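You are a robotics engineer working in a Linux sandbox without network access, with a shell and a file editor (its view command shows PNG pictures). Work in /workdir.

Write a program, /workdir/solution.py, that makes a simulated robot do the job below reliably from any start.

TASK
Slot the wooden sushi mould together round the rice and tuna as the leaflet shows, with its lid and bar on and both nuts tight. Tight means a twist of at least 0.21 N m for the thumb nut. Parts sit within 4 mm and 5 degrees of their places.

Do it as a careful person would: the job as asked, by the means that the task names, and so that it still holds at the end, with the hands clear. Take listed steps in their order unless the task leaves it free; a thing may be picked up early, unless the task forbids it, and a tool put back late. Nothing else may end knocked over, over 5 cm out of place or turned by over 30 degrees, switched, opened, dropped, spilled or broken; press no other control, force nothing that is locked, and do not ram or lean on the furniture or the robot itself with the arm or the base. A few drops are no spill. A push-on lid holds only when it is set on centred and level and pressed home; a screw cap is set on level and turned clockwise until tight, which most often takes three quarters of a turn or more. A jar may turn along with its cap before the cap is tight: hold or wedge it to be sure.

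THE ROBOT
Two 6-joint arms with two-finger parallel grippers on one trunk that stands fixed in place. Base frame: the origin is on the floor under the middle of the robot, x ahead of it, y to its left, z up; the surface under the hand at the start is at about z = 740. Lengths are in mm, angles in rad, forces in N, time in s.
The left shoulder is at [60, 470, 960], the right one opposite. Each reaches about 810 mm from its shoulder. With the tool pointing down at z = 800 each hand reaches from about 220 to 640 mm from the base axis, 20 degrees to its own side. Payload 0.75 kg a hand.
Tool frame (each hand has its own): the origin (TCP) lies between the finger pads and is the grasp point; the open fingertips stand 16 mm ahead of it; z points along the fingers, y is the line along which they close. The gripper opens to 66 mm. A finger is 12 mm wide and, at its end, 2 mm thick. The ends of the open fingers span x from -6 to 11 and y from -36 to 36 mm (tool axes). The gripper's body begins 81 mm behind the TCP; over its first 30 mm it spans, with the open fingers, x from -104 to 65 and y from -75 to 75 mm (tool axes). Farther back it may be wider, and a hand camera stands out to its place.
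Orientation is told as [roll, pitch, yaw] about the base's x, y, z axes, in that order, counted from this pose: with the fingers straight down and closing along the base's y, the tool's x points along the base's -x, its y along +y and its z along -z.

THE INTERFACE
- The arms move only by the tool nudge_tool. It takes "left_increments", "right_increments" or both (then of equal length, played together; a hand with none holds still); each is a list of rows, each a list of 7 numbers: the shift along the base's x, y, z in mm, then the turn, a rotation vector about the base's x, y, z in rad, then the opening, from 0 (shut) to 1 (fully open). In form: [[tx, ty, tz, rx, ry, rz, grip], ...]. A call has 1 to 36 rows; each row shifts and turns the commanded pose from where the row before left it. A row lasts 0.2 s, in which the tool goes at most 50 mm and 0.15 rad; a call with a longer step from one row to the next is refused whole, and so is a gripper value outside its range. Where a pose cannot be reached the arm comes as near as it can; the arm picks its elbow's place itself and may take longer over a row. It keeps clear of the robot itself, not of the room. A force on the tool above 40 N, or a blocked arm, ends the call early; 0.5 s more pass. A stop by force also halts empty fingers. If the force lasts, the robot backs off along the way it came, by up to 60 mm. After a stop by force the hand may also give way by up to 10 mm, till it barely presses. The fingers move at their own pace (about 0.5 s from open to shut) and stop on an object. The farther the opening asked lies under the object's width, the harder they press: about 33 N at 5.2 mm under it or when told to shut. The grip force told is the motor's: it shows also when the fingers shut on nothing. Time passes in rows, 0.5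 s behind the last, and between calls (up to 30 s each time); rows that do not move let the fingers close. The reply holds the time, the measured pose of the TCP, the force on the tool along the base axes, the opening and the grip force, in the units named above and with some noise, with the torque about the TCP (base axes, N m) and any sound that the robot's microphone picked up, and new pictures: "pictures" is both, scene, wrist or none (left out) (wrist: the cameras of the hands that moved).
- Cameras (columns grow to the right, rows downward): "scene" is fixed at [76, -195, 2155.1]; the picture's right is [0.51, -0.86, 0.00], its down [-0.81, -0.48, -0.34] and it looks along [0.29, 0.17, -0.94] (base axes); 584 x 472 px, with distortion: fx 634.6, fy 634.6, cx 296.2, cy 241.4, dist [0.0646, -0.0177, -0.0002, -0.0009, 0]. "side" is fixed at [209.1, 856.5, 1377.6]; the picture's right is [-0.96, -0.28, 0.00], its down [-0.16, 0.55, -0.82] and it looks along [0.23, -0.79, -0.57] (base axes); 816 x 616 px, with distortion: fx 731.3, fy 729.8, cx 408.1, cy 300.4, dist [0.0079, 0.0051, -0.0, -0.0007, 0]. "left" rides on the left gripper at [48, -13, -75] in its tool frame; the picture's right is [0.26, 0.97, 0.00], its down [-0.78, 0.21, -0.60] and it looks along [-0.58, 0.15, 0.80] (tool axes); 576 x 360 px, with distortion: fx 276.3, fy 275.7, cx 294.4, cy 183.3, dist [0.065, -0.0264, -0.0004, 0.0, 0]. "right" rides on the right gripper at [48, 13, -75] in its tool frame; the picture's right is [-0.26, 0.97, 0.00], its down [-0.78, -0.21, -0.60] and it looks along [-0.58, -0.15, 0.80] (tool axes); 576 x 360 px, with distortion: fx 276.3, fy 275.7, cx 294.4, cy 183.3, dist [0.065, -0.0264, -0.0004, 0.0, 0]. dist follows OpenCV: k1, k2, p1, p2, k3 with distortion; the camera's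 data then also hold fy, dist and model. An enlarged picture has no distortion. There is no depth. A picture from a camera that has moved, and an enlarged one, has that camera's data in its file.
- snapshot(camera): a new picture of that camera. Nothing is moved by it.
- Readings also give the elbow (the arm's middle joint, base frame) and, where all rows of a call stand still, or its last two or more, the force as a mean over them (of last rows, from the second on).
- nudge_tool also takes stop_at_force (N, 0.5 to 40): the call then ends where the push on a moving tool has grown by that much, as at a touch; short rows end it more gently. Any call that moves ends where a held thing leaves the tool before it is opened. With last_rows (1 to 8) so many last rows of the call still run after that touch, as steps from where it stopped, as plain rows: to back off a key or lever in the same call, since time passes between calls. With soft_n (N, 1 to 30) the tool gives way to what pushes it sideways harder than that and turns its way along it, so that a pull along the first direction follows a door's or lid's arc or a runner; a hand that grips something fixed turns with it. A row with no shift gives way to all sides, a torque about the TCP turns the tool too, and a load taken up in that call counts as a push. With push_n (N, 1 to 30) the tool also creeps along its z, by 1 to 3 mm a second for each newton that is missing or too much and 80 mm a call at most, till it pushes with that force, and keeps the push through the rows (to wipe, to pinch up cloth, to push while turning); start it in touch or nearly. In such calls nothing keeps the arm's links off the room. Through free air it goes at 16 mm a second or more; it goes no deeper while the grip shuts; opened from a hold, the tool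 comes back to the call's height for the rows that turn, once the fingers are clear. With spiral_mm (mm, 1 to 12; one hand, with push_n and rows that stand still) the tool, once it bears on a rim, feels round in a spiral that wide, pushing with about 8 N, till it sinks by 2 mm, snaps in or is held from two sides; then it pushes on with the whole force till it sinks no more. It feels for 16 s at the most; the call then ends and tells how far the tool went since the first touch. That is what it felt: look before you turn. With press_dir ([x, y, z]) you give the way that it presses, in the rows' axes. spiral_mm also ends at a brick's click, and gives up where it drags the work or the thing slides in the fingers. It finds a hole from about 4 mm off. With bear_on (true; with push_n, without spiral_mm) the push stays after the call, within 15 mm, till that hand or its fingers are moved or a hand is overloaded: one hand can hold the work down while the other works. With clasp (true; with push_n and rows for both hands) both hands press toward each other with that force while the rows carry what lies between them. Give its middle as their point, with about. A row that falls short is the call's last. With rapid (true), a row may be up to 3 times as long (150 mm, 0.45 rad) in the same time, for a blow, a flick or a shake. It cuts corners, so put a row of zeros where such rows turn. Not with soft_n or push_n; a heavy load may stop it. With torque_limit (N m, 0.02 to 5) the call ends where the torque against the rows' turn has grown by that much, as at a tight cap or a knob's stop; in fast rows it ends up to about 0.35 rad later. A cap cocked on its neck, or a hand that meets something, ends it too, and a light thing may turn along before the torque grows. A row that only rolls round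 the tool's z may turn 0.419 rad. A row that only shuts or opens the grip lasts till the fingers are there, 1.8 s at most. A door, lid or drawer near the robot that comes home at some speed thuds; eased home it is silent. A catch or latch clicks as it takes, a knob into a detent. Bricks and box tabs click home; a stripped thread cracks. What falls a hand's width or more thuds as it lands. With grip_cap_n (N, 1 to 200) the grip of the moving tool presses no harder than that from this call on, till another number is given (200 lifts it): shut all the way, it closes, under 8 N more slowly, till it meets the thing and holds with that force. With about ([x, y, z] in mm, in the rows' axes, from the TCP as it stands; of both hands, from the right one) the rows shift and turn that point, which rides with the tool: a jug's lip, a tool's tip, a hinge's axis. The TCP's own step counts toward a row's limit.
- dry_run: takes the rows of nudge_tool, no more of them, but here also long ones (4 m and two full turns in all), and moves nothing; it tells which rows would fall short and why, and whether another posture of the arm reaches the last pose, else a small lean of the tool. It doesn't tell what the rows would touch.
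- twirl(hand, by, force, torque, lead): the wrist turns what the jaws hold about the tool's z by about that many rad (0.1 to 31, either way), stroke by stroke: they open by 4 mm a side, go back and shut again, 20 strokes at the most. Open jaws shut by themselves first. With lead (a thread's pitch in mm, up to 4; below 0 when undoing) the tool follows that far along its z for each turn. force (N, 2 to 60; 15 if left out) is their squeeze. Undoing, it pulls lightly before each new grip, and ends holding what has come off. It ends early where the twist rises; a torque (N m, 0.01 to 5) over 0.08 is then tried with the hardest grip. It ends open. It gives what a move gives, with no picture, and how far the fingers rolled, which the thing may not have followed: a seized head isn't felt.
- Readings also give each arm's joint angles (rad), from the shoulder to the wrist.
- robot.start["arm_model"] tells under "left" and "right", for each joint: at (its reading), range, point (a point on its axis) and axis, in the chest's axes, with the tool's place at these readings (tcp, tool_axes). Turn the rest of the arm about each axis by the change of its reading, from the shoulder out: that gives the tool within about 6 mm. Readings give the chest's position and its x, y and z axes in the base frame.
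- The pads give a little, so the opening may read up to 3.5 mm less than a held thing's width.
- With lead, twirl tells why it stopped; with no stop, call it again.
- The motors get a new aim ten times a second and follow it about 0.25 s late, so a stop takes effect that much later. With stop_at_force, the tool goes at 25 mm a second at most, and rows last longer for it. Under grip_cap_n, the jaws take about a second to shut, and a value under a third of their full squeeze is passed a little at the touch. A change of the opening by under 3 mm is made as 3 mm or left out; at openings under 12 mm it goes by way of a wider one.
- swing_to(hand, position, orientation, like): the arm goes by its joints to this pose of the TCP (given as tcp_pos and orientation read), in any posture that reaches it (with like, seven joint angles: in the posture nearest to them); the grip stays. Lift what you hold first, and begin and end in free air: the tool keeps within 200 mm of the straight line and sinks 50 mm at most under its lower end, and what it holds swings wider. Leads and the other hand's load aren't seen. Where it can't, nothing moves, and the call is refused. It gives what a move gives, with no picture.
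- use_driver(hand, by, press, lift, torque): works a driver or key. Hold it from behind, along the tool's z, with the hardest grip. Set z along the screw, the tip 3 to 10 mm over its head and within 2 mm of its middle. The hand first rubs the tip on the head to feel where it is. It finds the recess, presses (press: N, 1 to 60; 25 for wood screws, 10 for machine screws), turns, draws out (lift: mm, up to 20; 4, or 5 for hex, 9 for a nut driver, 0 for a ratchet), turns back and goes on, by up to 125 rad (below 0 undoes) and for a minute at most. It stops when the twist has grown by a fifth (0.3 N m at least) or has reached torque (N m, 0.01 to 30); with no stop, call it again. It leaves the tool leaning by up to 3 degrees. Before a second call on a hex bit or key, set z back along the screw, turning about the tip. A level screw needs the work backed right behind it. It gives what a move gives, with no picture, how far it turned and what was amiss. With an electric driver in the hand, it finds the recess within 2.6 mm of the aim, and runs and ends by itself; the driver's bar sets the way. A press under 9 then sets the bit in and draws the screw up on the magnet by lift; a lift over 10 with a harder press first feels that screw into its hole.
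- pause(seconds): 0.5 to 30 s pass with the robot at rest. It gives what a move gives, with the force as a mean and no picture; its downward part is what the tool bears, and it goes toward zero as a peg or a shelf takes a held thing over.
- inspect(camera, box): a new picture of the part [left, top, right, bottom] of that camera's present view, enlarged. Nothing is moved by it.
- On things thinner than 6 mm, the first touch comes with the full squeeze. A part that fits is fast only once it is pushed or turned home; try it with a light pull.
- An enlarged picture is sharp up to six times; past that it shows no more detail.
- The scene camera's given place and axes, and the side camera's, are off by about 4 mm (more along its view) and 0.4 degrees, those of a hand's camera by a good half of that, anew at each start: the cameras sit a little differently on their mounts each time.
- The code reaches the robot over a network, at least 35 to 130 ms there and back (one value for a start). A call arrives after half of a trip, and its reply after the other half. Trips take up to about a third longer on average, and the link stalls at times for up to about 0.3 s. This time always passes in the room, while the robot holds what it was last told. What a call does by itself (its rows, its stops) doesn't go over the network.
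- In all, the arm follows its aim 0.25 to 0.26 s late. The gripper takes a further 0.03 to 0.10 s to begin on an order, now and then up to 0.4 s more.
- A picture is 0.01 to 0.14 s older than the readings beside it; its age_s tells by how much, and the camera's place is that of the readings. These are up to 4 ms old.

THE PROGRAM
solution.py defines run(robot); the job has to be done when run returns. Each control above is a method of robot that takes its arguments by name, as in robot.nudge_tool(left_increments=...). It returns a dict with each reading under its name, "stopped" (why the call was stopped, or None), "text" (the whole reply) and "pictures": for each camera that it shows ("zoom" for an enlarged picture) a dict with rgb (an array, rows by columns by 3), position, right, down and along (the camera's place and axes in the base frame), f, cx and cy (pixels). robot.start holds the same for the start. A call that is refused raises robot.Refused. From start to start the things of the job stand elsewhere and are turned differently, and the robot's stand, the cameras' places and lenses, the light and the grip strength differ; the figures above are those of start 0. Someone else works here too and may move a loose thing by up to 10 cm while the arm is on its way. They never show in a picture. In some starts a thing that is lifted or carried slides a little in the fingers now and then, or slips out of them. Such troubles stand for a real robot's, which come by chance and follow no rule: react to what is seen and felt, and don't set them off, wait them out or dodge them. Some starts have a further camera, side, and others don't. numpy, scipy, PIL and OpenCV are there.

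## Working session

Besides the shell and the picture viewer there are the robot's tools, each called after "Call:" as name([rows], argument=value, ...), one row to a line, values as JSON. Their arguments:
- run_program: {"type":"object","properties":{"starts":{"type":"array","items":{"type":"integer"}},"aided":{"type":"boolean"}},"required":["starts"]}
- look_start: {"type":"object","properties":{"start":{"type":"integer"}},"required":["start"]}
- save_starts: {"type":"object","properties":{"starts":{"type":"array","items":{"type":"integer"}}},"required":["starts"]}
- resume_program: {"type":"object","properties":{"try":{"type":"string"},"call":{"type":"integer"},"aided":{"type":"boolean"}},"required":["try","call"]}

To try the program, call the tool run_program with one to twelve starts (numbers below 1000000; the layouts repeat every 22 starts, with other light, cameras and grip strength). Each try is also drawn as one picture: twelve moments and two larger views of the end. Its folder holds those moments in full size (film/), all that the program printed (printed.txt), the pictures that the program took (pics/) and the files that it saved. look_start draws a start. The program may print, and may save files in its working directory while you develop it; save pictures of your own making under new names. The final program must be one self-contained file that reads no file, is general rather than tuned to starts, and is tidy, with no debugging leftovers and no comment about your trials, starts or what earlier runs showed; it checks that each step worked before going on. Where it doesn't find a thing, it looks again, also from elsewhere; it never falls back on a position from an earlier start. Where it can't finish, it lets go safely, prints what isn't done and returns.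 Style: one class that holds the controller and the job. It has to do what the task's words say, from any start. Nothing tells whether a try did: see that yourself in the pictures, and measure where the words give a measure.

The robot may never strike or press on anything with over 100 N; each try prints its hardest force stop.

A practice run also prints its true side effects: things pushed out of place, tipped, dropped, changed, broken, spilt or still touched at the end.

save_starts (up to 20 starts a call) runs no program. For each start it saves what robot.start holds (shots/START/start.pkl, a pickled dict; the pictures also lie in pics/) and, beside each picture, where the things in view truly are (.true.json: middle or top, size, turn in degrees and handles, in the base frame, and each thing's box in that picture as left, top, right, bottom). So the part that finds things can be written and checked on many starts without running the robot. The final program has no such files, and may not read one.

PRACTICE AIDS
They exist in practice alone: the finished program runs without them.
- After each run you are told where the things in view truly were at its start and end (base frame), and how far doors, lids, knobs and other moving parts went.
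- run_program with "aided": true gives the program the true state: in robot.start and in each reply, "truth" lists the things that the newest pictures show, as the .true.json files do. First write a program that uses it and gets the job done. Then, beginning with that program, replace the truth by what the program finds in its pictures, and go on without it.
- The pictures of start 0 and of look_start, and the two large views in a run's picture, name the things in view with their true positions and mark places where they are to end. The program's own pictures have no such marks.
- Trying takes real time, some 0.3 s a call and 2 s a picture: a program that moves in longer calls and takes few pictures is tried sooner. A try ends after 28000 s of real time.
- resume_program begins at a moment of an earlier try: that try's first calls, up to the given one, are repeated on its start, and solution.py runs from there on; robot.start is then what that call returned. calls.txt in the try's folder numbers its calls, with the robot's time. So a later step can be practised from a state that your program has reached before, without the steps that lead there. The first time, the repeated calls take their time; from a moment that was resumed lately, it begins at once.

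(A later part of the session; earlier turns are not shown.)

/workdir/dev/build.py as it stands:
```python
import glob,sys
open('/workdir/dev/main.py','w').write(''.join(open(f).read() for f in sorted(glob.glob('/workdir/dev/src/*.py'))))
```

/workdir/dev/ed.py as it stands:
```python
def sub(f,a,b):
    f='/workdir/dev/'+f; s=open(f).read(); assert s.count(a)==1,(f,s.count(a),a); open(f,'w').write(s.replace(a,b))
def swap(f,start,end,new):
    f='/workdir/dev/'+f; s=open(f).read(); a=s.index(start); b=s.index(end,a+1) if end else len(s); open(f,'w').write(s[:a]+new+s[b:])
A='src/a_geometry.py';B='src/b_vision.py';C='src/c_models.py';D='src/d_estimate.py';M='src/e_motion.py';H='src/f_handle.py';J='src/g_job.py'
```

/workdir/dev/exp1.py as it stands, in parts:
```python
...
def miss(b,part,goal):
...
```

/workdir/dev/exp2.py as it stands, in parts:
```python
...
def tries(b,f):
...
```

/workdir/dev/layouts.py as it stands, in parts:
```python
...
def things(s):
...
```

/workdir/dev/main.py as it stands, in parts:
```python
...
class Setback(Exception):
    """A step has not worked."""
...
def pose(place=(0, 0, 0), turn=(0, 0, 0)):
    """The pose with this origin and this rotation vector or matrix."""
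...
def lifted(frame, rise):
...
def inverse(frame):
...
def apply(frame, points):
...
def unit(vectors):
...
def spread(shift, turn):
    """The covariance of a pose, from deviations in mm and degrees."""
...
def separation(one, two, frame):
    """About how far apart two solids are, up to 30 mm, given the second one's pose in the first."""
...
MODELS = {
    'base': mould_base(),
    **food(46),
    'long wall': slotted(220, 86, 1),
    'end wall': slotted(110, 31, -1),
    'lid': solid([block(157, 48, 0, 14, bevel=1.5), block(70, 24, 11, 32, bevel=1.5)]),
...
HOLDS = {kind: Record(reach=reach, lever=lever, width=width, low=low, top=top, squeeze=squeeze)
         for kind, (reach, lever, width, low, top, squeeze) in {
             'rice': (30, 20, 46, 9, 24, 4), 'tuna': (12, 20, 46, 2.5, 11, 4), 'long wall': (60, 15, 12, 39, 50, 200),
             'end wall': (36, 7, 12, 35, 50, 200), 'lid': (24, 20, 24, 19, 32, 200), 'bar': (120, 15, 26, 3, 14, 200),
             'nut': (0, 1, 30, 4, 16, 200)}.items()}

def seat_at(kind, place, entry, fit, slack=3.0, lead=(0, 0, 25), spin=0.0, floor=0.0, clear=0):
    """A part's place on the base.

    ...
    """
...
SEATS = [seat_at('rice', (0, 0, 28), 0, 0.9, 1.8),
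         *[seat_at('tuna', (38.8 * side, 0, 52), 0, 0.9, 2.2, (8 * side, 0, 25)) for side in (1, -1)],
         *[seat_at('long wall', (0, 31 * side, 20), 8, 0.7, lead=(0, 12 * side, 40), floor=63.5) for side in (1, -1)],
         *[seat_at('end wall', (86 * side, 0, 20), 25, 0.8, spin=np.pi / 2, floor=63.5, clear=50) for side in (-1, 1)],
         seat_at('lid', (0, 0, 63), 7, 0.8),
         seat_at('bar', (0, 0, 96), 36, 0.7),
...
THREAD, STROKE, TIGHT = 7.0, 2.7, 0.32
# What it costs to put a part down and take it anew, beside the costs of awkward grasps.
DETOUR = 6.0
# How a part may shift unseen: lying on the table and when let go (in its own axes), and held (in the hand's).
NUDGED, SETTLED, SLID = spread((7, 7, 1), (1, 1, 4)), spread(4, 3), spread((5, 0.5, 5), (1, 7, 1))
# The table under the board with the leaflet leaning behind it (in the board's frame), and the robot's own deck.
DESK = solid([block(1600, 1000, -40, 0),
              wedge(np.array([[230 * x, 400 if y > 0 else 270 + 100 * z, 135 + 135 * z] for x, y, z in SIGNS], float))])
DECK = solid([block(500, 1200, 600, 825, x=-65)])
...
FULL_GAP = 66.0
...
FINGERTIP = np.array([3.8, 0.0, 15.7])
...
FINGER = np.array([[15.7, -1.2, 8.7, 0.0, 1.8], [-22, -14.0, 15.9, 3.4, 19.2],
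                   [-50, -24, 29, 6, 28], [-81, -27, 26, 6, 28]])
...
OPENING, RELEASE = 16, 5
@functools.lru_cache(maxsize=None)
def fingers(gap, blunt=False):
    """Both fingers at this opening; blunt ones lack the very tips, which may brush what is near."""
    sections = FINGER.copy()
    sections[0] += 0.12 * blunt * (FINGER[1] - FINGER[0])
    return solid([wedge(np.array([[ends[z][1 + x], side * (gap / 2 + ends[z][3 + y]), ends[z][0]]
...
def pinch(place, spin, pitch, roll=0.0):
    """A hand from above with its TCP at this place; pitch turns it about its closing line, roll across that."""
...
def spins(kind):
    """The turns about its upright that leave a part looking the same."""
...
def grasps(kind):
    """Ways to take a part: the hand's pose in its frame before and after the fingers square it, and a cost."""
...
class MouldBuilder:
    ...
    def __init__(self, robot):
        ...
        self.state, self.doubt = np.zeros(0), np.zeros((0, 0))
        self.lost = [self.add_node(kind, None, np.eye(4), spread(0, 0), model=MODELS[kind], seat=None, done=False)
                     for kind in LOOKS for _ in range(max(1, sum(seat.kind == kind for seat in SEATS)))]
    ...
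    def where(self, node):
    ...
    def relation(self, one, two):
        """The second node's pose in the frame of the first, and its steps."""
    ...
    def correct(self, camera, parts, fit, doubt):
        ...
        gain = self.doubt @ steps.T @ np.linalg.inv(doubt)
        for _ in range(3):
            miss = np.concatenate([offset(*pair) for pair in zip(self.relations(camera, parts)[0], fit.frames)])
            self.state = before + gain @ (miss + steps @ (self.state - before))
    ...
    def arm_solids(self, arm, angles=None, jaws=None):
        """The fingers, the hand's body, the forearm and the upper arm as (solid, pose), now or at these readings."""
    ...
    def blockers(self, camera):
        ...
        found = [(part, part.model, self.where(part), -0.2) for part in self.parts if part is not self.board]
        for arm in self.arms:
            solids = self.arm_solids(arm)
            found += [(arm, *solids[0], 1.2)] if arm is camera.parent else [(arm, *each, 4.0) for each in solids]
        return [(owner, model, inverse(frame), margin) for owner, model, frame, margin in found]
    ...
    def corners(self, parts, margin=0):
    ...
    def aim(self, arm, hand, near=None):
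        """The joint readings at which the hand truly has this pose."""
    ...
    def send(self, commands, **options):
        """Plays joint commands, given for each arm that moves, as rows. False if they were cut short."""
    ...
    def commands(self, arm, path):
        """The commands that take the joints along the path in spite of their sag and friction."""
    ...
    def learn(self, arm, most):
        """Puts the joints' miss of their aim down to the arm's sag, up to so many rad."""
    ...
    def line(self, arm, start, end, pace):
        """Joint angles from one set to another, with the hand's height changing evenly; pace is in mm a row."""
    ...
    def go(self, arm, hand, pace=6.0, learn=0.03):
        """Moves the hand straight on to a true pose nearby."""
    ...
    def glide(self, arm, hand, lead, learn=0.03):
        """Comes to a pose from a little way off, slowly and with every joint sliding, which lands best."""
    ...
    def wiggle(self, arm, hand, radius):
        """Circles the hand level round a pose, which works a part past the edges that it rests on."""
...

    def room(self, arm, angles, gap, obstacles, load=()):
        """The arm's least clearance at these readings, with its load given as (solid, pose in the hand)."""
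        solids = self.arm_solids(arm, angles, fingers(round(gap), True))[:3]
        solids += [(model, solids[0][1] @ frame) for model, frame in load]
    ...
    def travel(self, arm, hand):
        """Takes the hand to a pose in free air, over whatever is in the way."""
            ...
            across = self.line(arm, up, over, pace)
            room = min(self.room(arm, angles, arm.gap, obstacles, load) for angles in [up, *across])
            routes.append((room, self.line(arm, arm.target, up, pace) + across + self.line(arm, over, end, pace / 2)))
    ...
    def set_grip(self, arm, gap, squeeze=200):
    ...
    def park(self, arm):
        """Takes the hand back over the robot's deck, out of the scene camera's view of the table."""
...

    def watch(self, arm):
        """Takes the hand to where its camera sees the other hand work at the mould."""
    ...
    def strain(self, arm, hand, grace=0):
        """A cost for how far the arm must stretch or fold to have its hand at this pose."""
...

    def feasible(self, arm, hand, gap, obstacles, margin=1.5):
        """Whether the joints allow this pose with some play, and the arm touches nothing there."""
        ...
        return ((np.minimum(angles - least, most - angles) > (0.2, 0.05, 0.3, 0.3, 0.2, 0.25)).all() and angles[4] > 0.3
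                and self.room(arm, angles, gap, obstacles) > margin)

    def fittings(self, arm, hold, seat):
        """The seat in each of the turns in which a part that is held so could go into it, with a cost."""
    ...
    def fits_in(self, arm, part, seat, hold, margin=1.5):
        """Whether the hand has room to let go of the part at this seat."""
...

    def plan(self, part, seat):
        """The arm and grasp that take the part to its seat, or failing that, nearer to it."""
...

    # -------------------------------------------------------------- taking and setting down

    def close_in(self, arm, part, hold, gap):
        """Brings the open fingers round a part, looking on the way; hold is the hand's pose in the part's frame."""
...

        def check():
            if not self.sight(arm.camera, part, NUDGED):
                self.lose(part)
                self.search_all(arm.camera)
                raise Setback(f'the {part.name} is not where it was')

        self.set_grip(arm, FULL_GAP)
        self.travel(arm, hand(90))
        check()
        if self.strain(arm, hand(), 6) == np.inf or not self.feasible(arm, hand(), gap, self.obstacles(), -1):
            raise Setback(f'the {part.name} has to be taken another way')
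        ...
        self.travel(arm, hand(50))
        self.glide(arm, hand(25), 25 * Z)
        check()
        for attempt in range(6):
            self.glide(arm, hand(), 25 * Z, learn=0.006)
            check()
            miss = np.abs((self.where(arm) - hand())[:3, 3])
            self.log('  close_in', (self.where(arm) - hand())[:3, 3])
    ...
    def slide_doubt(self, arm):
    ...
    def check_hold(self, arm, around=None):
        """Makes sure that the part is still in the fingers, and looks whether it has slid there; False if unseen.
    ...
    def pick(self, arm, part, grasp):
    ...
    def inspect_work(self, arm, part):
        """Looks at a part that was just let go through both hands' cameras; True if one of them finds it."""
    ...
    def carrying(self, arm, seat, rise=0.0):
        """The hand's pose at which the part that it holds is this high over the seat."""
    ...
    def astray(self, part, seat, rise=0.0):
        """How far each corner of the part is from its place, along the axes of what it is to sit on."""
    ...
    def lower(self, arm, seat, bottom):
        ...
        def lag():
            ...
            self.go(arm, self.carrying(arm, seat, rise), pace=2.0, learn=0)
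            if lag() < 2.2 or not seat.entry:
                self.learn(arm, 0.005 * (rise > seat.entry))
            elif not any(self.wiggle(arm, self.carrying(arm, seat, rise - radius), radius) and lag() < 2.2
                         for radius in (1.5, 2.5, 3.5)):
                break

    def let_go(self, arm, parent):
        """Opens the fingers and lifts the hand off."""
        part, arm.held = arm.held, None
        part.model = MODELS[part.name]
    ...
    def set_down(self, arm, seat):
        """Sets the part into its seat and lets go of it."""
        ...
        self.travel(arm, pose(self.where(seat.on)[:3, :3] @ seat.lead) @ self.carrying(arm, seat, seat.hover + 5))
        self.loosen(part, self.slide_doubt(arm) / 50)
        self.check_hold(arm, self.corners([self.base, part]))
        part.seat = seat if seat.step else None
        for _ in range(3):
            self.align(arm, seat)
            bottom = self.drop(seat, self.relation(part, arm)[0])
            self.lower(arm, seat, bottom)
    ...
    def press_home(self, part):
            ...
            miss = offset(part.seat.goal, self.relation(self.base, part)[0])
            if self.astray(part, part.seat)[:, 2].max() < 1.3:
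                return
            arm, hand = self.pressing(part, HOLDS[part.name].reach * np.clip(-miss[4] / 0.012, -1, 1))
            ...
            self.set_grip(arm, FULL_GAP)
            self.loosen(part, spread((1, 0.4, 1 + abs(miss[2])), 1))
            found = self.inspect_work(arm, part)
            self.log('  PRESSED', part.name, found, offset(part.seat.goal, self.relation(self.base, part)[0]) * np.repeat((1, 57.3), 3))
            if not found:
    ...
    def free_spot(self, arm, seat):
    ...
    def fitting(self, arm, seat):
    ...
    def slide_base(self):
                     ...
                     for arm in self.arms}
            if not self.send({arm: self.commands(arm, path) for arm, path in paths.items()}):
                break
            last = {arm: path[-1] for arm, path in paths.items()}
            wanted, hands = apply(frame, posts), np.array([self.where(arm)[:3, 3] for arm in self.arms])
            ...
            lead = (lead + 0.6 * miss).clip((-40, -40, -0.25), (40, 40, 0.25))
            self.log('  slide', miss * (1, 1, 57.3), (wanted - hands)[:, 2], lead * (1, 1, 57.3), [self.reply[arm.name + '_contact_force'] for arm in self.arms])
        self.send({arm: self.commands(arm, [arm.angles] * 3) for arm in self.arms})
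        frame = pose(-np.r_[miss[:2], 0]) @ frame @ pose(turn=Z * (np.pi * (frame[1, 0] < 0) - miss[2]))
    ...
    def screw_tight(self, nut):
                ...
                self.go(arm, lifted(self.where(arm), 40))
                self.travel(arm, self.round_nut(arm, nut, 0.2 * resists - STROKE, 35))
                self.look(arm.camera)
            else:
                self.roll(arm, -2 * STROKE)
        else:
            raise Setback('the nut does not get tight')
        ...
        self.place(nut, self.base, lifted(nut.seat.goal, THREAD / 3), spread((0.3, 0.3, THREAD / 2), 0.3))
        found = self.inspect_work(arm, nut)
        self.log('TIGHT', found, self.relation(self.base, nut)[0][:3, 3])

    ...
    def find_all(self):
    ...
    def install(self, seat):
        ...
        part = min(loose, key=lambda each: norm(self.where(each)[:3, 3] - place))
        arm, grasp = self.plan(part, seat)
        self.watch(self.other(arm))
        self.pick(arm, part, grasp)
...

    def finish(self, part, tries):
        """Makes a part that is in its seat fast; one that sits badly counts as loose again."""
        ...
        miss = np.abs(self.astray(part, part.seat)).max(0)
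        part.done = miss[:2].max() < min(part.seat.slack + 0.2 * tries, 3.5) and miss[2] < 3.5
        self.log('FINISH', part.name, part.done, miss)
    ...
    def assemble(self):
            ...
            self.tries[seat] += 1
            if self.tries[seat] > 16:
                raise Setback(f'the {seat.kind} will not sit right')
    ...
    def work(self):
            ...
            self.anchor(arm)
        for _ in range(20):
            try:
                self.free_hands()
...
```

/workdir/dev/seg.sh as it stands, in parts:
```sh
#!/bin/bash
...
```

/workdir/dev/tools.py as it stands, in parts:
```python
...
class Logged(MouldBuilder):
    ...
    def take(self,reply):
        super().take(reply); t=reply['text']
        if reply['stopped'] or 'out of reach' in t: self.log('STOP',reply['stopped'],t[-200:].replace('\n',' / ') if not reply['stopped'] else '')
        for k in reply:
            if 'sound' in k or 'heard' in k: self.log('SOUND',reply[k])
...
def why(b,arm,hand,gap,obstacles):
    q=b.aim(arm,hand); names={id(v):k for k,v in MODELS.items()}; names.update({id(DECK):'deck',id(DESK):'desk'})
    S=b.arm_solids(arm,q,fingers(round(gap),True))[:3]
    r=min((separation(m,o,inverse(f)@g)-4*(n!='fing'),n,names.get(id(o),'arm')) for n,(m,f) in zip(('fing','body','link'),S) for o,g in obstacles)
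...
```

```bash
cd /workdir && bash dev/seg.sh 027_start1 630 682 "pic|^\S+ p[0-9]" 160 | tail -22; cat > /tmp/q2.py <<'E'
import sys; sys.path.insert(0,'/workdir/dev')
from tools import *
b,e=load('runs/027_start1/state/setback0.pkl')
for a in b.arms: print(a.name,b.where(a)[:3,3],a.angles.round(2).tolist(),b.where(a)[:3,2].round(2).tolist(), b.where(a)[:3,0].round(2).tolist())
arm=b.left
hand=pinch((70, 190 * arm.side, 1010), -arm.side * np.pi / 2, 0)
end=b.aim(arm,hand); print(end.round(2).tolist())
O=b.arm_solids(b.right)
for q in b.line(arm,arm.angles,end,32):
    S=b.arm_solids(arm,q)[:3]
    print(S[0][1][:3,3],[[round(separation(m,o,inverse(f)@g)) for o,g in O] for m,f in S])
E
python /tmp/q2.py
```

```text
[630] lower 20 [ 0.6 -0.9 4.6] [1. 1.1 4.8] [1.5, 0.9, 1.9]
[635] lower 20 [ 0.5 -1.2 4.2] [0.8 1.4 4.4] [3.0, 9.7, 3.3]
[640] lower 20 [-1.1 -0.9 -5.4] [1.6 1.1 5.6] [3.6, 13.6, -1.3]
[640] lower 15 [-1.2 -1. -1.9] [1.5 1.1 2. ] [0.0, 2.3, 3.9]
[642] lower 10 [-1.4 -0.7 -0.9] [1.6 0.8 0.9] [-0.6, -0.7, 3.8]
[642] hold [np.True_, np.True_] 10.9 [ 10.7 -0.2 -47.2 -39.7 0.8 175.2]
[642] down [ 0.1 -2. 11. ] [ 0.3 2.3 11.6]
[648] RELEASED end wall True [ 2.7 4.8 9.2 -0.5 0.1 -0.9]
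[651] travel right [268.1 66.7 863.5] room 24 rise 30
[658] press 5 [-2.6 1.5 -7.7] [0.5, 0.7, 6.2]
[662] press [-2.3 2.2 -7.4] [4.2, 15.0, 0.3]
[667] PRESSED end wall True [ 2.3 4.7 0.3 0.2 0.3 -1.2]
[667] FINISH end wall False [5.8 2.7 0.6]
[667] MARK seat6 call 408
[667] SETBACK no hand can take the end wall
[667] MARK setback0 call 408
[681] travel left [ 70. 190. 1010.] room -44 rise 30
left [415.6 185.6 993.9] [0.42, 0.42, 1.3, 0.58, 1.62, -1.79] [-0.34, -0.38, -0.86] [0.51, 0.69, -0.51]
right [267.6  66.3 878. ] [1.34, 0.82, 0.97, -0.43, 1.32, -1.69] [0.43, -0.02, -0.9] [0.9, -0.01, 0.43]
[1.49, -0.26, 2.02, 0.07, 1.41, -0.04]
[400.3 176.7 994.5] [[30, 30, 30, 30], [30, 30, 30, 30], [30, 30, 30, 30]]
[384.9 168.7 995. ] [[30, 30, 30, 30], [30, 30, 30, 30], [30, 30, 30, 30]]
[369.3 161.5 995.6] [[30, 30, 30, 30], [30, 30, 30, 30], [30, 30, 30, 30]]
[353.6 155.2 996.2] [[30, 30, 30, 30], [30, 30, 30, 30], [30, 30, 30, 30]]
[337.9 149.7 996.7] [[30, 30, 30, 30], [30, 30, 30, 30], [30, 30, 30, 30]]
[322.2 145.  997.3] [[30, 30, 30, 30], [30, 30, 30, 30], [30, 30, 30, 30]]
[306.6 141.2 997.9] [[27, 21, 30, 30], [30, 30, 29, 30], [30, 30, 30, 30]]
[291.  138.2 998.5] [[26, 12, 30, 30], [30, 30, 20, 30], [30, 30, 30, 30]]
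[275.6 136.  999.1] [[27, 3, 30, 30], [30, 30, 11, 30], [30, 30, 30, 30]]
[260.4 134.5 999.7] [[23, 6, 20, 30], [30, 27, 3, 30], [30, 30, 30, 30]]
[ 245.5  133.8 1000.3] [[19, 10, 15, 30], [30, 19, -3, 30], [30, 30, 30, 30]]
[ 230.8  133.8 1000.9] [[12, 8, 10, 30], [30, 12, -9, 30], [30, 30, 30, 30]]
[ 216.4  134.5 1001.5] [[16, -4, 5, 30], [30, 7, -12, 30], [30, 30, 30, 30]]
[ 202.4  135.9 1002.2] [[23, -8, 1, 30], [30, 4, -16, 30], [30, 30, 30, 30]]
[ 188.8  137.8 1002.8] [[29, -2, -3, 30], [30, 0, -20, 30], [30, 30, 30, 30]]
[ 175.5  140.4 1003.4] [[30, 5, -5, 30], [30, -2, -21, 30], [30, 30, 30, 30]]
[ 162.7  143.5 1004.1] [[30, 10, -4, 30], [30, -3, -22, 30], [30, 30, 30, 30]]
[ 150.4  147.1 1004.7] [[30, 12, -4, 30], [30, -2, -22, 30], [30, 30, 30, 30]]
[ 138.5  151.3 1005.4] [[30, 15, -3, 30], [30, 0, -22, 30], [30, 30, 30, 30]]
[ 127.1  155.8 1006. ] [[30, 20, -1, 30], [30, 4, -20, 30], [30, 30, 30, 30]]
[ 116.3  160.7 1006.7] [[30, 23, 1, 30], [30, 9, -14, 30], [30, 30, 30, 30]]
[ 105.9  166.  1007.3] [[30, 30, 4, 30], [30, 16, -11, 30], [30, 30, 30, 30]]
[  96.1  171.6 1008. ] [[30, 30, 7, 30], [30, 22, -8, 30], [30, 30, 30, 30]]
[  86.9  177.5 1008.7] [[30, 30, 14, 30], [30, 30, -4, 30], [30, 30, 30, 30]]
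[  78.2  183.7 1009.3] [[30, 30, 20, 30], [30, 30, 4, 30], [30, 30, 30, 30]]
[  70.  190. 1010.] [[30, 30, 25, 30], [30, 30, 11, 30], [30, 30, 30, 30]]
```

```bash
cd /workdir/dev && cp -r src src_v027 && cat > /tmp/e1.py <<'E'
import sys; sys.path.insert(0,'/workdir/dev')
from ed import *
S='src/d_search.py'
# ---- base process noise
sub(C,'''NUDGED, SETTLED, SLID = spread((7, 7, 1), (1, 1, 4)), spread(4, 3), spread((5, 0.5, 5), (1, 7, 1))
''','''NUDGED, SETTLED, SLID = spread((7, 7, 1), (1, 1, 4)), spread(4, 3), spread((5, 0.5, 5), (1, 7, 1))
# How the base may slide on the table while a part is worked into it.
JOLTED = spread((2.5, 2.5, 0), (0, 0, 0.8))
''')
sub(H,'''            if lag() < 2.2 or not seat.entry:
                self.learn(arm, 0.005 * (rise > seat.entry))
            elif not any(self.wiggle(arm, self.carrying(arm, seat, rise - radius), radius) and lag() < 2.2
                         for radius in (1.5, 2.5, 3.5)):
                break
''','''            if lag() < 2.2 or not seat.entry:
                self.learn(arm, 0.005 * (rise > seat.entry))
                self.loosen(self.base, JOLTED / 30 * (0 < rise < seat.entry))
                continue
            self.loosen(self.base, JOLTED)
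            if not any(self.wiggle(arm, self.carrying(arm, seat, rise - radius), radius) and lag() < 2.2
                       for radius in (1.5, 2.5, 3.5)):
                break
''')
sub(H,'''            self.loosen(part, spread((1, 0.4, 1 + abs(miss[2])), 1))
''','''            self.loosen(part, spread((1, 0.4, 1 + abs(miss[2])), 1))
            self.loosen(self.base, JOLTED)
''')
sub(H,'''            if self.astray(part, part.seat)[:, 2].max() < 1.3:
                return''','''            if miss[2] < 1.1 and self.astray(part, part.seat)[:, 2].max() < 2.2:
                return''')
sub(J,'''                self.travel(arm, self.round_nut(arm, nut, 0.2 * resists - STROKE, 35))
                self.look(arm.camera)
''','''                self.travel(arm, self.round_nut(arm, nut, 0.2 * resists - STROKE, 35))
                self.loosen(self.base, JOLTED)
                self.look(self.other(arm).camera, self.corners([self.base]))
                self.look(arm.camera)
''')
sub(J,'''        found = self.inspect_work(arm, nut)
''','''        self.loosen(self.base, JOLTED)
        found = self.inspect_work(arm, nut)
''')
sub(C,"seat_at('long wall', (0, 31 * side, 20), 8, 0.7, lead=","seat_at('long wall', (0, 31 * side, 20), 8, 0.7, 2.2, lead=")
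sub(C,"slack=3.0, lead=(0, 0, 25)","slack=8.0, lead=(0, 0, 25)")
sub(C,"seat_at('lid', (0, 0, 63), 7, 0.8),","seat_at('lid', (0, 0, 63), 7, 0.8, 3.0),")
sub(J,"part.done = miss[:2].max() < min(part.seat.slack + 0.2 * tries, 3.5) and miss[2] < 3.5","part.done = miss[:2].max() < part.seat.slack + min(0.2 * tries, 1) and miss[2] < 3.5")
# ---- parking order
sub(M,'''    def watch(self, arm):''','''    def park_both(self):
        for arm in sorted(self.arms, key=lambda each: each.side * self.where(each)[1, 3]):
            self.park(arm)

    def watch(self, arm):''')
sub(J,'''        for arm in self.arms:
            self.park(arm)
        top =''','''        self.park_both()
        top =''')
sub(J,'''                for arm in self.arms:
                    self.park(arm)
                break''','''                self.park_both()
                break''')
# ---- slide
sub(H,'''            if not self.send({arm: self.commands(arm, path) for arm, path in paths.items()}):
                break
''','''            whole = self.send({arm: self.commands(arm, path) for arm, path in paths.items()})
''')
sub(H,'''[self.reply[arm.name + '_contact_force'] for arm in self.arms])
''','''[self.reply[arm.name + '_contact_force'] for arm in self.arms], [arm.gap for arm in self.arms])
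            if not whole or min(arm.gap for arm in self.arms) < 12:
                break
''')
# ---- blunt fingers by length
sub(C,'''def fingers(gap, blunt=False):
    """Both fingers at this opening; blunt ones lack the very tips, which may brush what is near."""
    sections = FINGER.copy()
    sections[0] += 0.12 * blunt * (FINGER[1] - FINGER[0])''','''def fingers(gap, blunt=0.0):
    """Both fingers at this opening, less so many mm of the tips, which may brush what is near."""
    sections = FINGER.copy()
    sections[0] += blunt * (FINGER[1] - FINGER[0]) / (FINGER[0, 0] - FINGER[1, 0])''')
sub(M,'''    def room(self, arm, angles, gap, obstacles, load=()):''','''    def room(self, arm, angles, jaws, obstacles, load=()):''')
sub(M,"self.arm_solids(arm, angles, fingers(round(gap), True))[:3]","self.arm_solids(arm, angles, jaws)[:3]")
sub(M,"self.room(arm, angles, arm.gap, obstacles, load)","self.room(arm, angles, None, obstacles, load)")
sub(H,"def feasible(self, arm, hand, gap, obstacles, margin=1.5):","def feasible(self, arm, hand, gap, obstacles, margin=1.5, blunt=4.5):")
sub(H,"self.room(arm, angles, gap, obstacles) > margin)","self.room(arm, angles, fingers(gap, blunt), obstacles) > margin)")
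swap(H,'    def plan(self, part, seat):','    # -------------------------------------------------------------- taking and setting down','''    def takes(self, arm, part, hand, obstacles):
        """Whether the open fingers get round the part with the hand at this pose."""
        return self.strain(arm, hand) < np.inf and self.feasible(
            arm, hand, HOLDS[part.name].width + OPENING, obstacles, blunt=2.0)

    def plan(self, part, seat):
        """The arm and grasp that take the part to its seat, or failing that, nearer to it; None if none does.

        After grasps that have failed, the choice is partly by chance.
        """
        frame, options = self.where(part), []
        for arm, grasp in itertools.product(self.arms, grasps(part.name)):
            cost = grasp.cost + self.strain(arm, frame @ grasp.askew) + part.failures * self.random.random()
            if cost < np.inf:
                options += [(cost + more, arm, grasp, goal)
                            for more, goal in [(DETOUR, None), *self.fittings(arm, grasp.square, seat)]]
        obstacles = self.obstacles()
        takes = functools.lru_cache(maxsize=None)(lambda arm, grasp: self.takes(arm, part, frame @ grasp.askew, obstacles))
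        for cost, arm, grasp, goal in sorted(options, key=lambda option: option[0]):
            if takes(arm, grasp) and (goal is None or self.fits_in(arm, part, goal, grasp.square)):
                self.log('PLAN', part.name, arm.name, 'cost', round(cost, 1), 'direct' if goal is not None else 'DETOUR', grasp.square[:3, 3], 'pitch', np.arccos(-grasp.square[2, 2]).round(2), 'roll', grasp.roll)
                return arm, grasp
        return None

    def shoves(self, part):
        """Ways to push a part through its middle into the open: an arm, its hand's pose before, and the way."""
        frame, model, others = self.where(part), part.model, self.obstacles(part)
        middle, bottom = apply(frame, model.middle), apply(frame, model.points)[:, 2].min()
        plain = [grasp.askew for grasp in grasps(part.name) if not grasp.roll and abs(grasp.square[0, 3]) < 12][::3]
        for turn in self.random.permutation(48) * np.pi / 24:
            way = pose(turn=Z * turn)[:3, 0]
            along = np.abs(way @ frame[:3, :3])
            face = np.argmax(along / model.size)
            start = middle * (1, 1, 0) + Z * (bottom + 3) - way * (model.size[face] / along[face] / 2 + 12)
            ends = [pose(way * SHOVE * share) @ frame for share in (0.3, 1)]
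            if along[face] < 0.88 or min(separation(model, other, inverse(end) @ place)
                                         for end in ends for other, place in others) < -1.5:
                continue
            wide = HOLDS[part.name].width + 2 * OPENING
            if not any(self.strain(arm, ends[1] @ hold) < np.inf and self.feasible(arm, ends[1] @ hold, wide, others, blunt=2.0)
                       for hold in plain for arm in self.arms):
                continue
            for pitch, spin, arm in itertools.product((0, 0.3, -0.3, 0.6, -0.6), turn + spins('nut')[::4], self.arms):
                hand = pinch(start, spin, pitch) @ pose(-FINGERTIP)
                if all(self.strain(arm, each) < 4 and self.feasible(arm, each, 0, obstacles, blunt=2.0) for each, obstacles
                       in ((hand, self.obstacles()), (pose(way * (SHOVE + 8)) @ hand, others))):
                    yield arm, hand, way

    def shove(self, part):
        """Pushes a part that the fingers cannot get round away from what it lies against."""
        arm, hand, way = next(self.shoves(part), (None,) * 3)
        if arm is None or part.parent is not self.board:
            raise Setback(f'no hand can take the {part.name}')
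        self.log('SHOVE', part.name, arm.name, hand[:3, 3], way)
        hold, way = inverse(self.where(part)) @ hand, way @ self.where(part)[:3, :3]
        self.watch(self.other(arm))
        self.close_in(arm, part, hold, 0)
        way = self.where(part)[:3, :3] @ way
        self.go(arm, pose(way * (SHOVE + 8)) @ self.where(part) @ hold, pace=2.5, learn=0)
        self.go(arm, pose(8 * Z - 8 * way) @ self.where(arm), pace=4)
        self.go(arm, lifted(self.where(arm), 50))
        self.place(part, self.board, *self.resting(part, pose(way * SHOVE) @ self.where(part)))
        self.set_grip(arm, FULL_GAP)
        self.find_again(arm, part, 4 * NUDGED)

''')
sub(H,'''        def check():
            if not self.sight(arm.camera, part, NUDGED):
                self.lose(part)
                self.search_all(arm.camera)
                raise Setback(f'the {part.name} is not where it was')

        self.set_grip(arm, FULL_GAP)
        self.travel(arm, hand(90))
        check()
''','''        self.set_grip(arm, FULL_GAP)
        self.travel(arm, hand(90))
        self.find_again(arm, part)
''')
sub(H,'''        self.glide(arm, hand(25), 25 * Z)
        check()
''','''        self.glide(arm, hand(25), 25 * Z)
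        self.find_again(arm, part)
''')
sub(H,'''learn=0.006)
            check()
''','''learn=0.006)
            self.find_again(arm, part)
''')
sub(H,'''    def close_in(self, arm, part, hold, gap):''','''    def find_again(self, arm, part, doubt=NUDGED):
        """Makes sure through the hand's camera that a part is about where it is taken to be."""
        if not self.sight(arm.camera, part, doubt):
            self.lose(part)
            self.search_all(arm.camera)
            raise Setback(f'the {part.name} is not where it was')

    def close_in(self, arm, part, hold, gap):''')
sub(C,'''DETOUR = 6.0
''','''DETOUR = 6.0
# How far a part is pushed to get it into the open.
SHOVE = 45.0
''')
sub(D,"model=MODELS[kind], seat=None, done=False)","model=MODELS[kind], seat=None, done=False,\n                                   failures=0)")
swap(J,"        arm, grasp = self.plan(part, seat)\n","    def finish(",'''        plan = self.plan(part, seat)
        part.failures += 1
        if not plan:
            self.shove(part)
            return
        arm, grasp = plan
        self.watch(self.other(arm))
        self.pick(arm, part, grasp)
        part.failures = 0
        self.set_down(arm, self.fitting(arm, seat) or self.free_spot(arm, seat))

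''')
swap(J,"        for _ in range(20):\n","        for _ in range(3):\n            with",'''        setbacks = collections.Counter()
        while max(setbacks.values(), default=0) < PATIENCE:
            try:
                self.free_hands()
                self.find_all()
                self.assemble()
                break
            except (Setback, self.robot.Refused, ValueError) as setback:
                print(f'Setback: {setback}.')
                self.log('SETBACK', setback)
                self.mark('setback%d' % sum(setbacks.values()))
                setbacks[self.next_seat()] += 1
''')
sub(J,"            if self.tries[seat] > 16:","            if self.tries[seat] > 2 * PATIENCE:")
sub(C,'''SHOVE = 45.0
''','''SHOVE = 45.0
# How many setbacks in one step end the job.
PATIENCE = 5
''')
E
python /tmp/e1.py && python build.py && sed -i 's/fingers(round(gap),True)/fingers(round(gap),4.5)/' tools.py && cat > /tmp/q3.py <<'E'
import sys; sys.path.insert(0,'/workdir/dev')
from tools import *
b,e=load('/workdir/runs/027_start2/state/setback2.pkl')
import os; os.chdir('/tmp')
for p in b.parts: p.failures=0
t=[p for p in b.kind('tuna') if not p.seat][0]
t0=time.time(); print(b.plan(t,SEATS[2]),time.time()-t0)
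t0=time.time()
for i in range(3):
    arm,hand,way=next(b.shoves(t)); print(arm.name,hand[:3,3],hand[:3,2],hand[:3,1],way.round(2).tolist(),time.time()-t0)
print(b.where(t))
E
OMP_NUM_THREADS=1 python /tmp/q3.py
```

```text
(<main.Record object at 0x7f31e42475c0>, <main.Record object at 0x7f31e183fd40>) 0.6019210815429688Traceback (most recent call last):
  File "/tmp/q3.py", line 10, in <module>
    arm,hand,way=next(b.shoves(t)); print(arm.name,hand[:3,3],hand[:3,2],hand[:3,1],way.round(2).tolist(),time.time()-t0)
                 ~~~~^^^^^^^^^^^^^
StopIteration
```

```bash
cd /workdir/dev && cat > /tmp/e2.py <<'E'
import sys; sys.path.insert(0,'/workdir/dev')
from ed import *
swap(H,"    def takes(","    def plan(",'''    def takes(self, arm, part, hand, others, opening=OPENING):
        """Whether the fingers can shut on the part with the hand at this pose, among these other things."""
        width = HOLDS[part.name].width
        return self.strain(arm, hand) < np.inf and all(
            self.feasible(arm, hand, gap, others, blunt=2.0) for gap in (width + opening, width))

''')
sub(H,'''        obstacles = self.obstacles()
        takes = functools.lru_cache(maxsize=None)(lambda arm, grasp: self.takes(arm, part, frame @ grasp.askew, obstacles))''','''        others = self.obstacles(part)
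        takes = functools.lru_cache(maxsize=None)(lambda arm, grasp: self.takes(arm, part, frame @ grasp.askew, others))''')
sub(H,'''            wide = HOLDS[part.name].width + 2 * OPENING
            if not any(self.strain(arm, ends[1] @ hold) < np.inf and self.feasible(arm, ends[1] @ hold, wide, others, blunt=2.0)
                       for hold in plain for arm in self.arms):
''','''            if not any(self.takes(arm, part, ends[1] @ hold, others, OPENING + 6) for hold in plain for arm in self.arms):
''')
E
python /tmp/e2.py && python build.py && cat >> /tmp/q3.py <<'E'
E
cat > /tmp/q3.py <<'E'
import sys; sys.path.insert(0,'/workdir/dev')
from tools import *
b,e=load('/workdir/runs/027_start2/state/setback2.pkl')
import os; os.chdir('/tmp')
for p in b.parts: p.failures=0
t=[p for p in b.kind('tuna') if not p.seat][0]
t0=time.time(); print(b.plan(t,SEATS[2]),time.time()-t0)
print(b.relation(b.board,t)[0])
names={id(v):k for k,v in MODELS.items()}; names.update({id(DECK):'deck',id(DESK):'desk'})
print([(names.get(id(o)),round(separation(t.model,o,inverse(b.where(t))@f),1)) for o,f in b.obstacles(t)])
t0=time.time()
for i in range(3):
    arm,hand,way=next(b.shoves(t)); print(arm.name,hand[:3,3],hand[:3,2],hand[:3,1],way.round(2).tolist(),time.time()-t0)
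E
OMP_NUM_THREADS=1 python /tmp/q3.py
```

```text
None 0.871833324432373
[[  -0.    -1.     0.  -424.6]
 [   1.    -0.     0.    11.3]
 [  -0.     0.     1.     0.2]
 [   0.     0.     0.     1. ]]
[('deck', 30.0), ('board', np.float64(1.6)), ('base', 30.0), ('bar', 30.0), ('rice', 30.0), ('lid', 30.0), ('long wall', 30.0), ('long wall', 30.0), ('end wall', 30.0), ('end wall', 30.0), ('tuna', 30.0), ('nut', 30.0), ('nut', 30.0), ('desk', np.float64(0.1))]Traceback (most recent call last):
  File "/tmp/q3.py", line 13, in <module>
    arm,hand,way=next(b.shoves(t)); print(arm.name,hand[:3,3],hand[:3,2],hand[:3,1],way.round(2).tolist(),time.time()-t0)
                 ~~~~^^^^^^^^^^^^^
StopIteration
```

```bash
cd /workdir/dev && cat > /tmp/e3.py <<'E'
import sys; sys.path.insert(0,'/workdir/dev')
from ed import *
swap(H,"    def shoves(","    # -------------------------------------------------------------- taking and setting down",'''    def shoves(self, part):
        """Ways to push a part through its middle into the open: an arm, its hand's pose before, and the shift."""
        frame, model, others = self.where(part), part.model, self.obstacles(part)
        middle, bottom = apply(frame, model.middle), apply(frame, model.points)[:, 2].min()
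        plain = [grasp.askew for grasp in grasps(part.name) if not grasp.roll and abs(grasp.square[0, 3]) < 12][::3]
        for length, turn in itertools.product((35, 55, 75), self.random.permutation(72) * np.pi / 36):
            way = pose(turn=Z * turn)[:3, 0]
            along = np.abs(way @ frame[:3, :3])
            face = np.argmax(along / model.size)
            start = middle * (1, 1, 0) + Z * (bottom + 3) - way * (model.size[face] / along[face] / 2 + 12)
            ends = [pose(way * length * share) @ frame for share in (0.3, 1)]
            if (along[face] < 0.88
                    or min(separation(model, other, inverse(end) @ place) for end in ends for other, place in others) < -1.5
                    or not any(self.takes(arm, part, ends[1] @ hold, others, OPENING + 6)
                               for hold in plain for arm in self.arms)):
                continue
            for pitch, spin, arm in itertools.product((0, 0.3, -0.3, 0.6, -0.6), turn + spins('nut')[::4], self.arms):
                hand = pinch(start, spin, pitch) @ pose(-FINGERTIP)
                if all(self.strain(arm, each) < 4 and self.feasible(arm, each, 0, obstacles, blunt=2.0) for each, obstacles
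                       in ((hand, self.obstacles()), (pose(way * (length + 8)) @ hand, others))):
                    yield arm, hand, way * length

    def shove(self, part):
        """Pushes a part that the fingers cannot get round away from what it lies against."""
        arm, hand, shift = next(self.shoves(part), (None,) * 3)
        if arm is None or part.parent is not self.board:
            raise Setback(f'no hand can take the {part.name}')
        self.log('SHOVE', part.name, arm.name, hand[:3, 3], shift)
        hold = inverse(self.where(part)) @ hand
        self.watch(self.other(arm))
        self.close_in(arm, part, hold, 0)
        self.go(arm, pose(shift + 8 * unit(shift)) @ self.where(part) @ hold, pace=2.5, learn=0.005)
        self.go(arm, pose(8 * Z - 8 * unit(shift)) @ self.where(arm), pace=4)
        self.go(arm, lifted(self.where(arm), 50))
        self.place(part, self.board, *self.resting(part, pose(shift) @ self.where(part)))
        self.set_grip(arm, FULL_GAP)
        self.find_again(arm, part, 4 * NUDGED)

''')
sub(C,'''# How far a part is pushed to get it into the open.
SHOVE = 45.0
''','')
E
python /tmp/e3.py && python build.py && OMP_NUM_THREADS=1 python /tmp/q3.py | tail -3
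```

```text
left [566.1 412.6 760. ] [ 0.  0. -1.] [0.3 0.9 0. ] [-51.68, 18.81, 0.0] 3.228642702102661
left [459.8 425.2 755.1] [ 0.2 -0.5 -0.8] [-0.9 -0.3  0. ] [51.68, 18.81, 0.0] 7.1089231967926025
left [459.8 425.2 755.1] [ 0.2 -0.5 -0.8] [-0.9 -0.3  0. ] [51.68, 18.81, 0.0] 9.943475008010864
```

```bash
cd /workdir/dev && cat > /tmp/e4.py <<'E'
import sys; sys.path.insert(0,'/workdir/dev')
from ed import *
sub(H,'''        self.loosen(part, self.slide_doubt(arm) / 50)
        self.check_hold(arm, self.corners([self.base, part]))
''','''        self.loosen(part, self.slide_doubt(arm) / 50)
        if seat.step and not any(self.sight(camera, self.base, NUDGED, self.corners([self.base, part]))
                                 for camera in (self.other(arm).camera, arm.camera, self.scene)):
            raise Setback('the base is not where it was')
        self.check_hold(arm, self.corners([part], 60))
''')
sub('tools.py',"t[-200:].replace('\\n',' / ') if not reply['stopped'] else '')","[l for l in t.split('\\n') if 'out of reach' in l], [a.gap for a in self.arms], [(a.held.name,self.where(a.held)[:3,3]) for a in self.arms if a.held])")
E
python /tmp/e4.py && python build.py && cat ../solution.py
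```

```text
import sys; sys.path.insert(0,'/workdir/dev')
from exp5 import run
```

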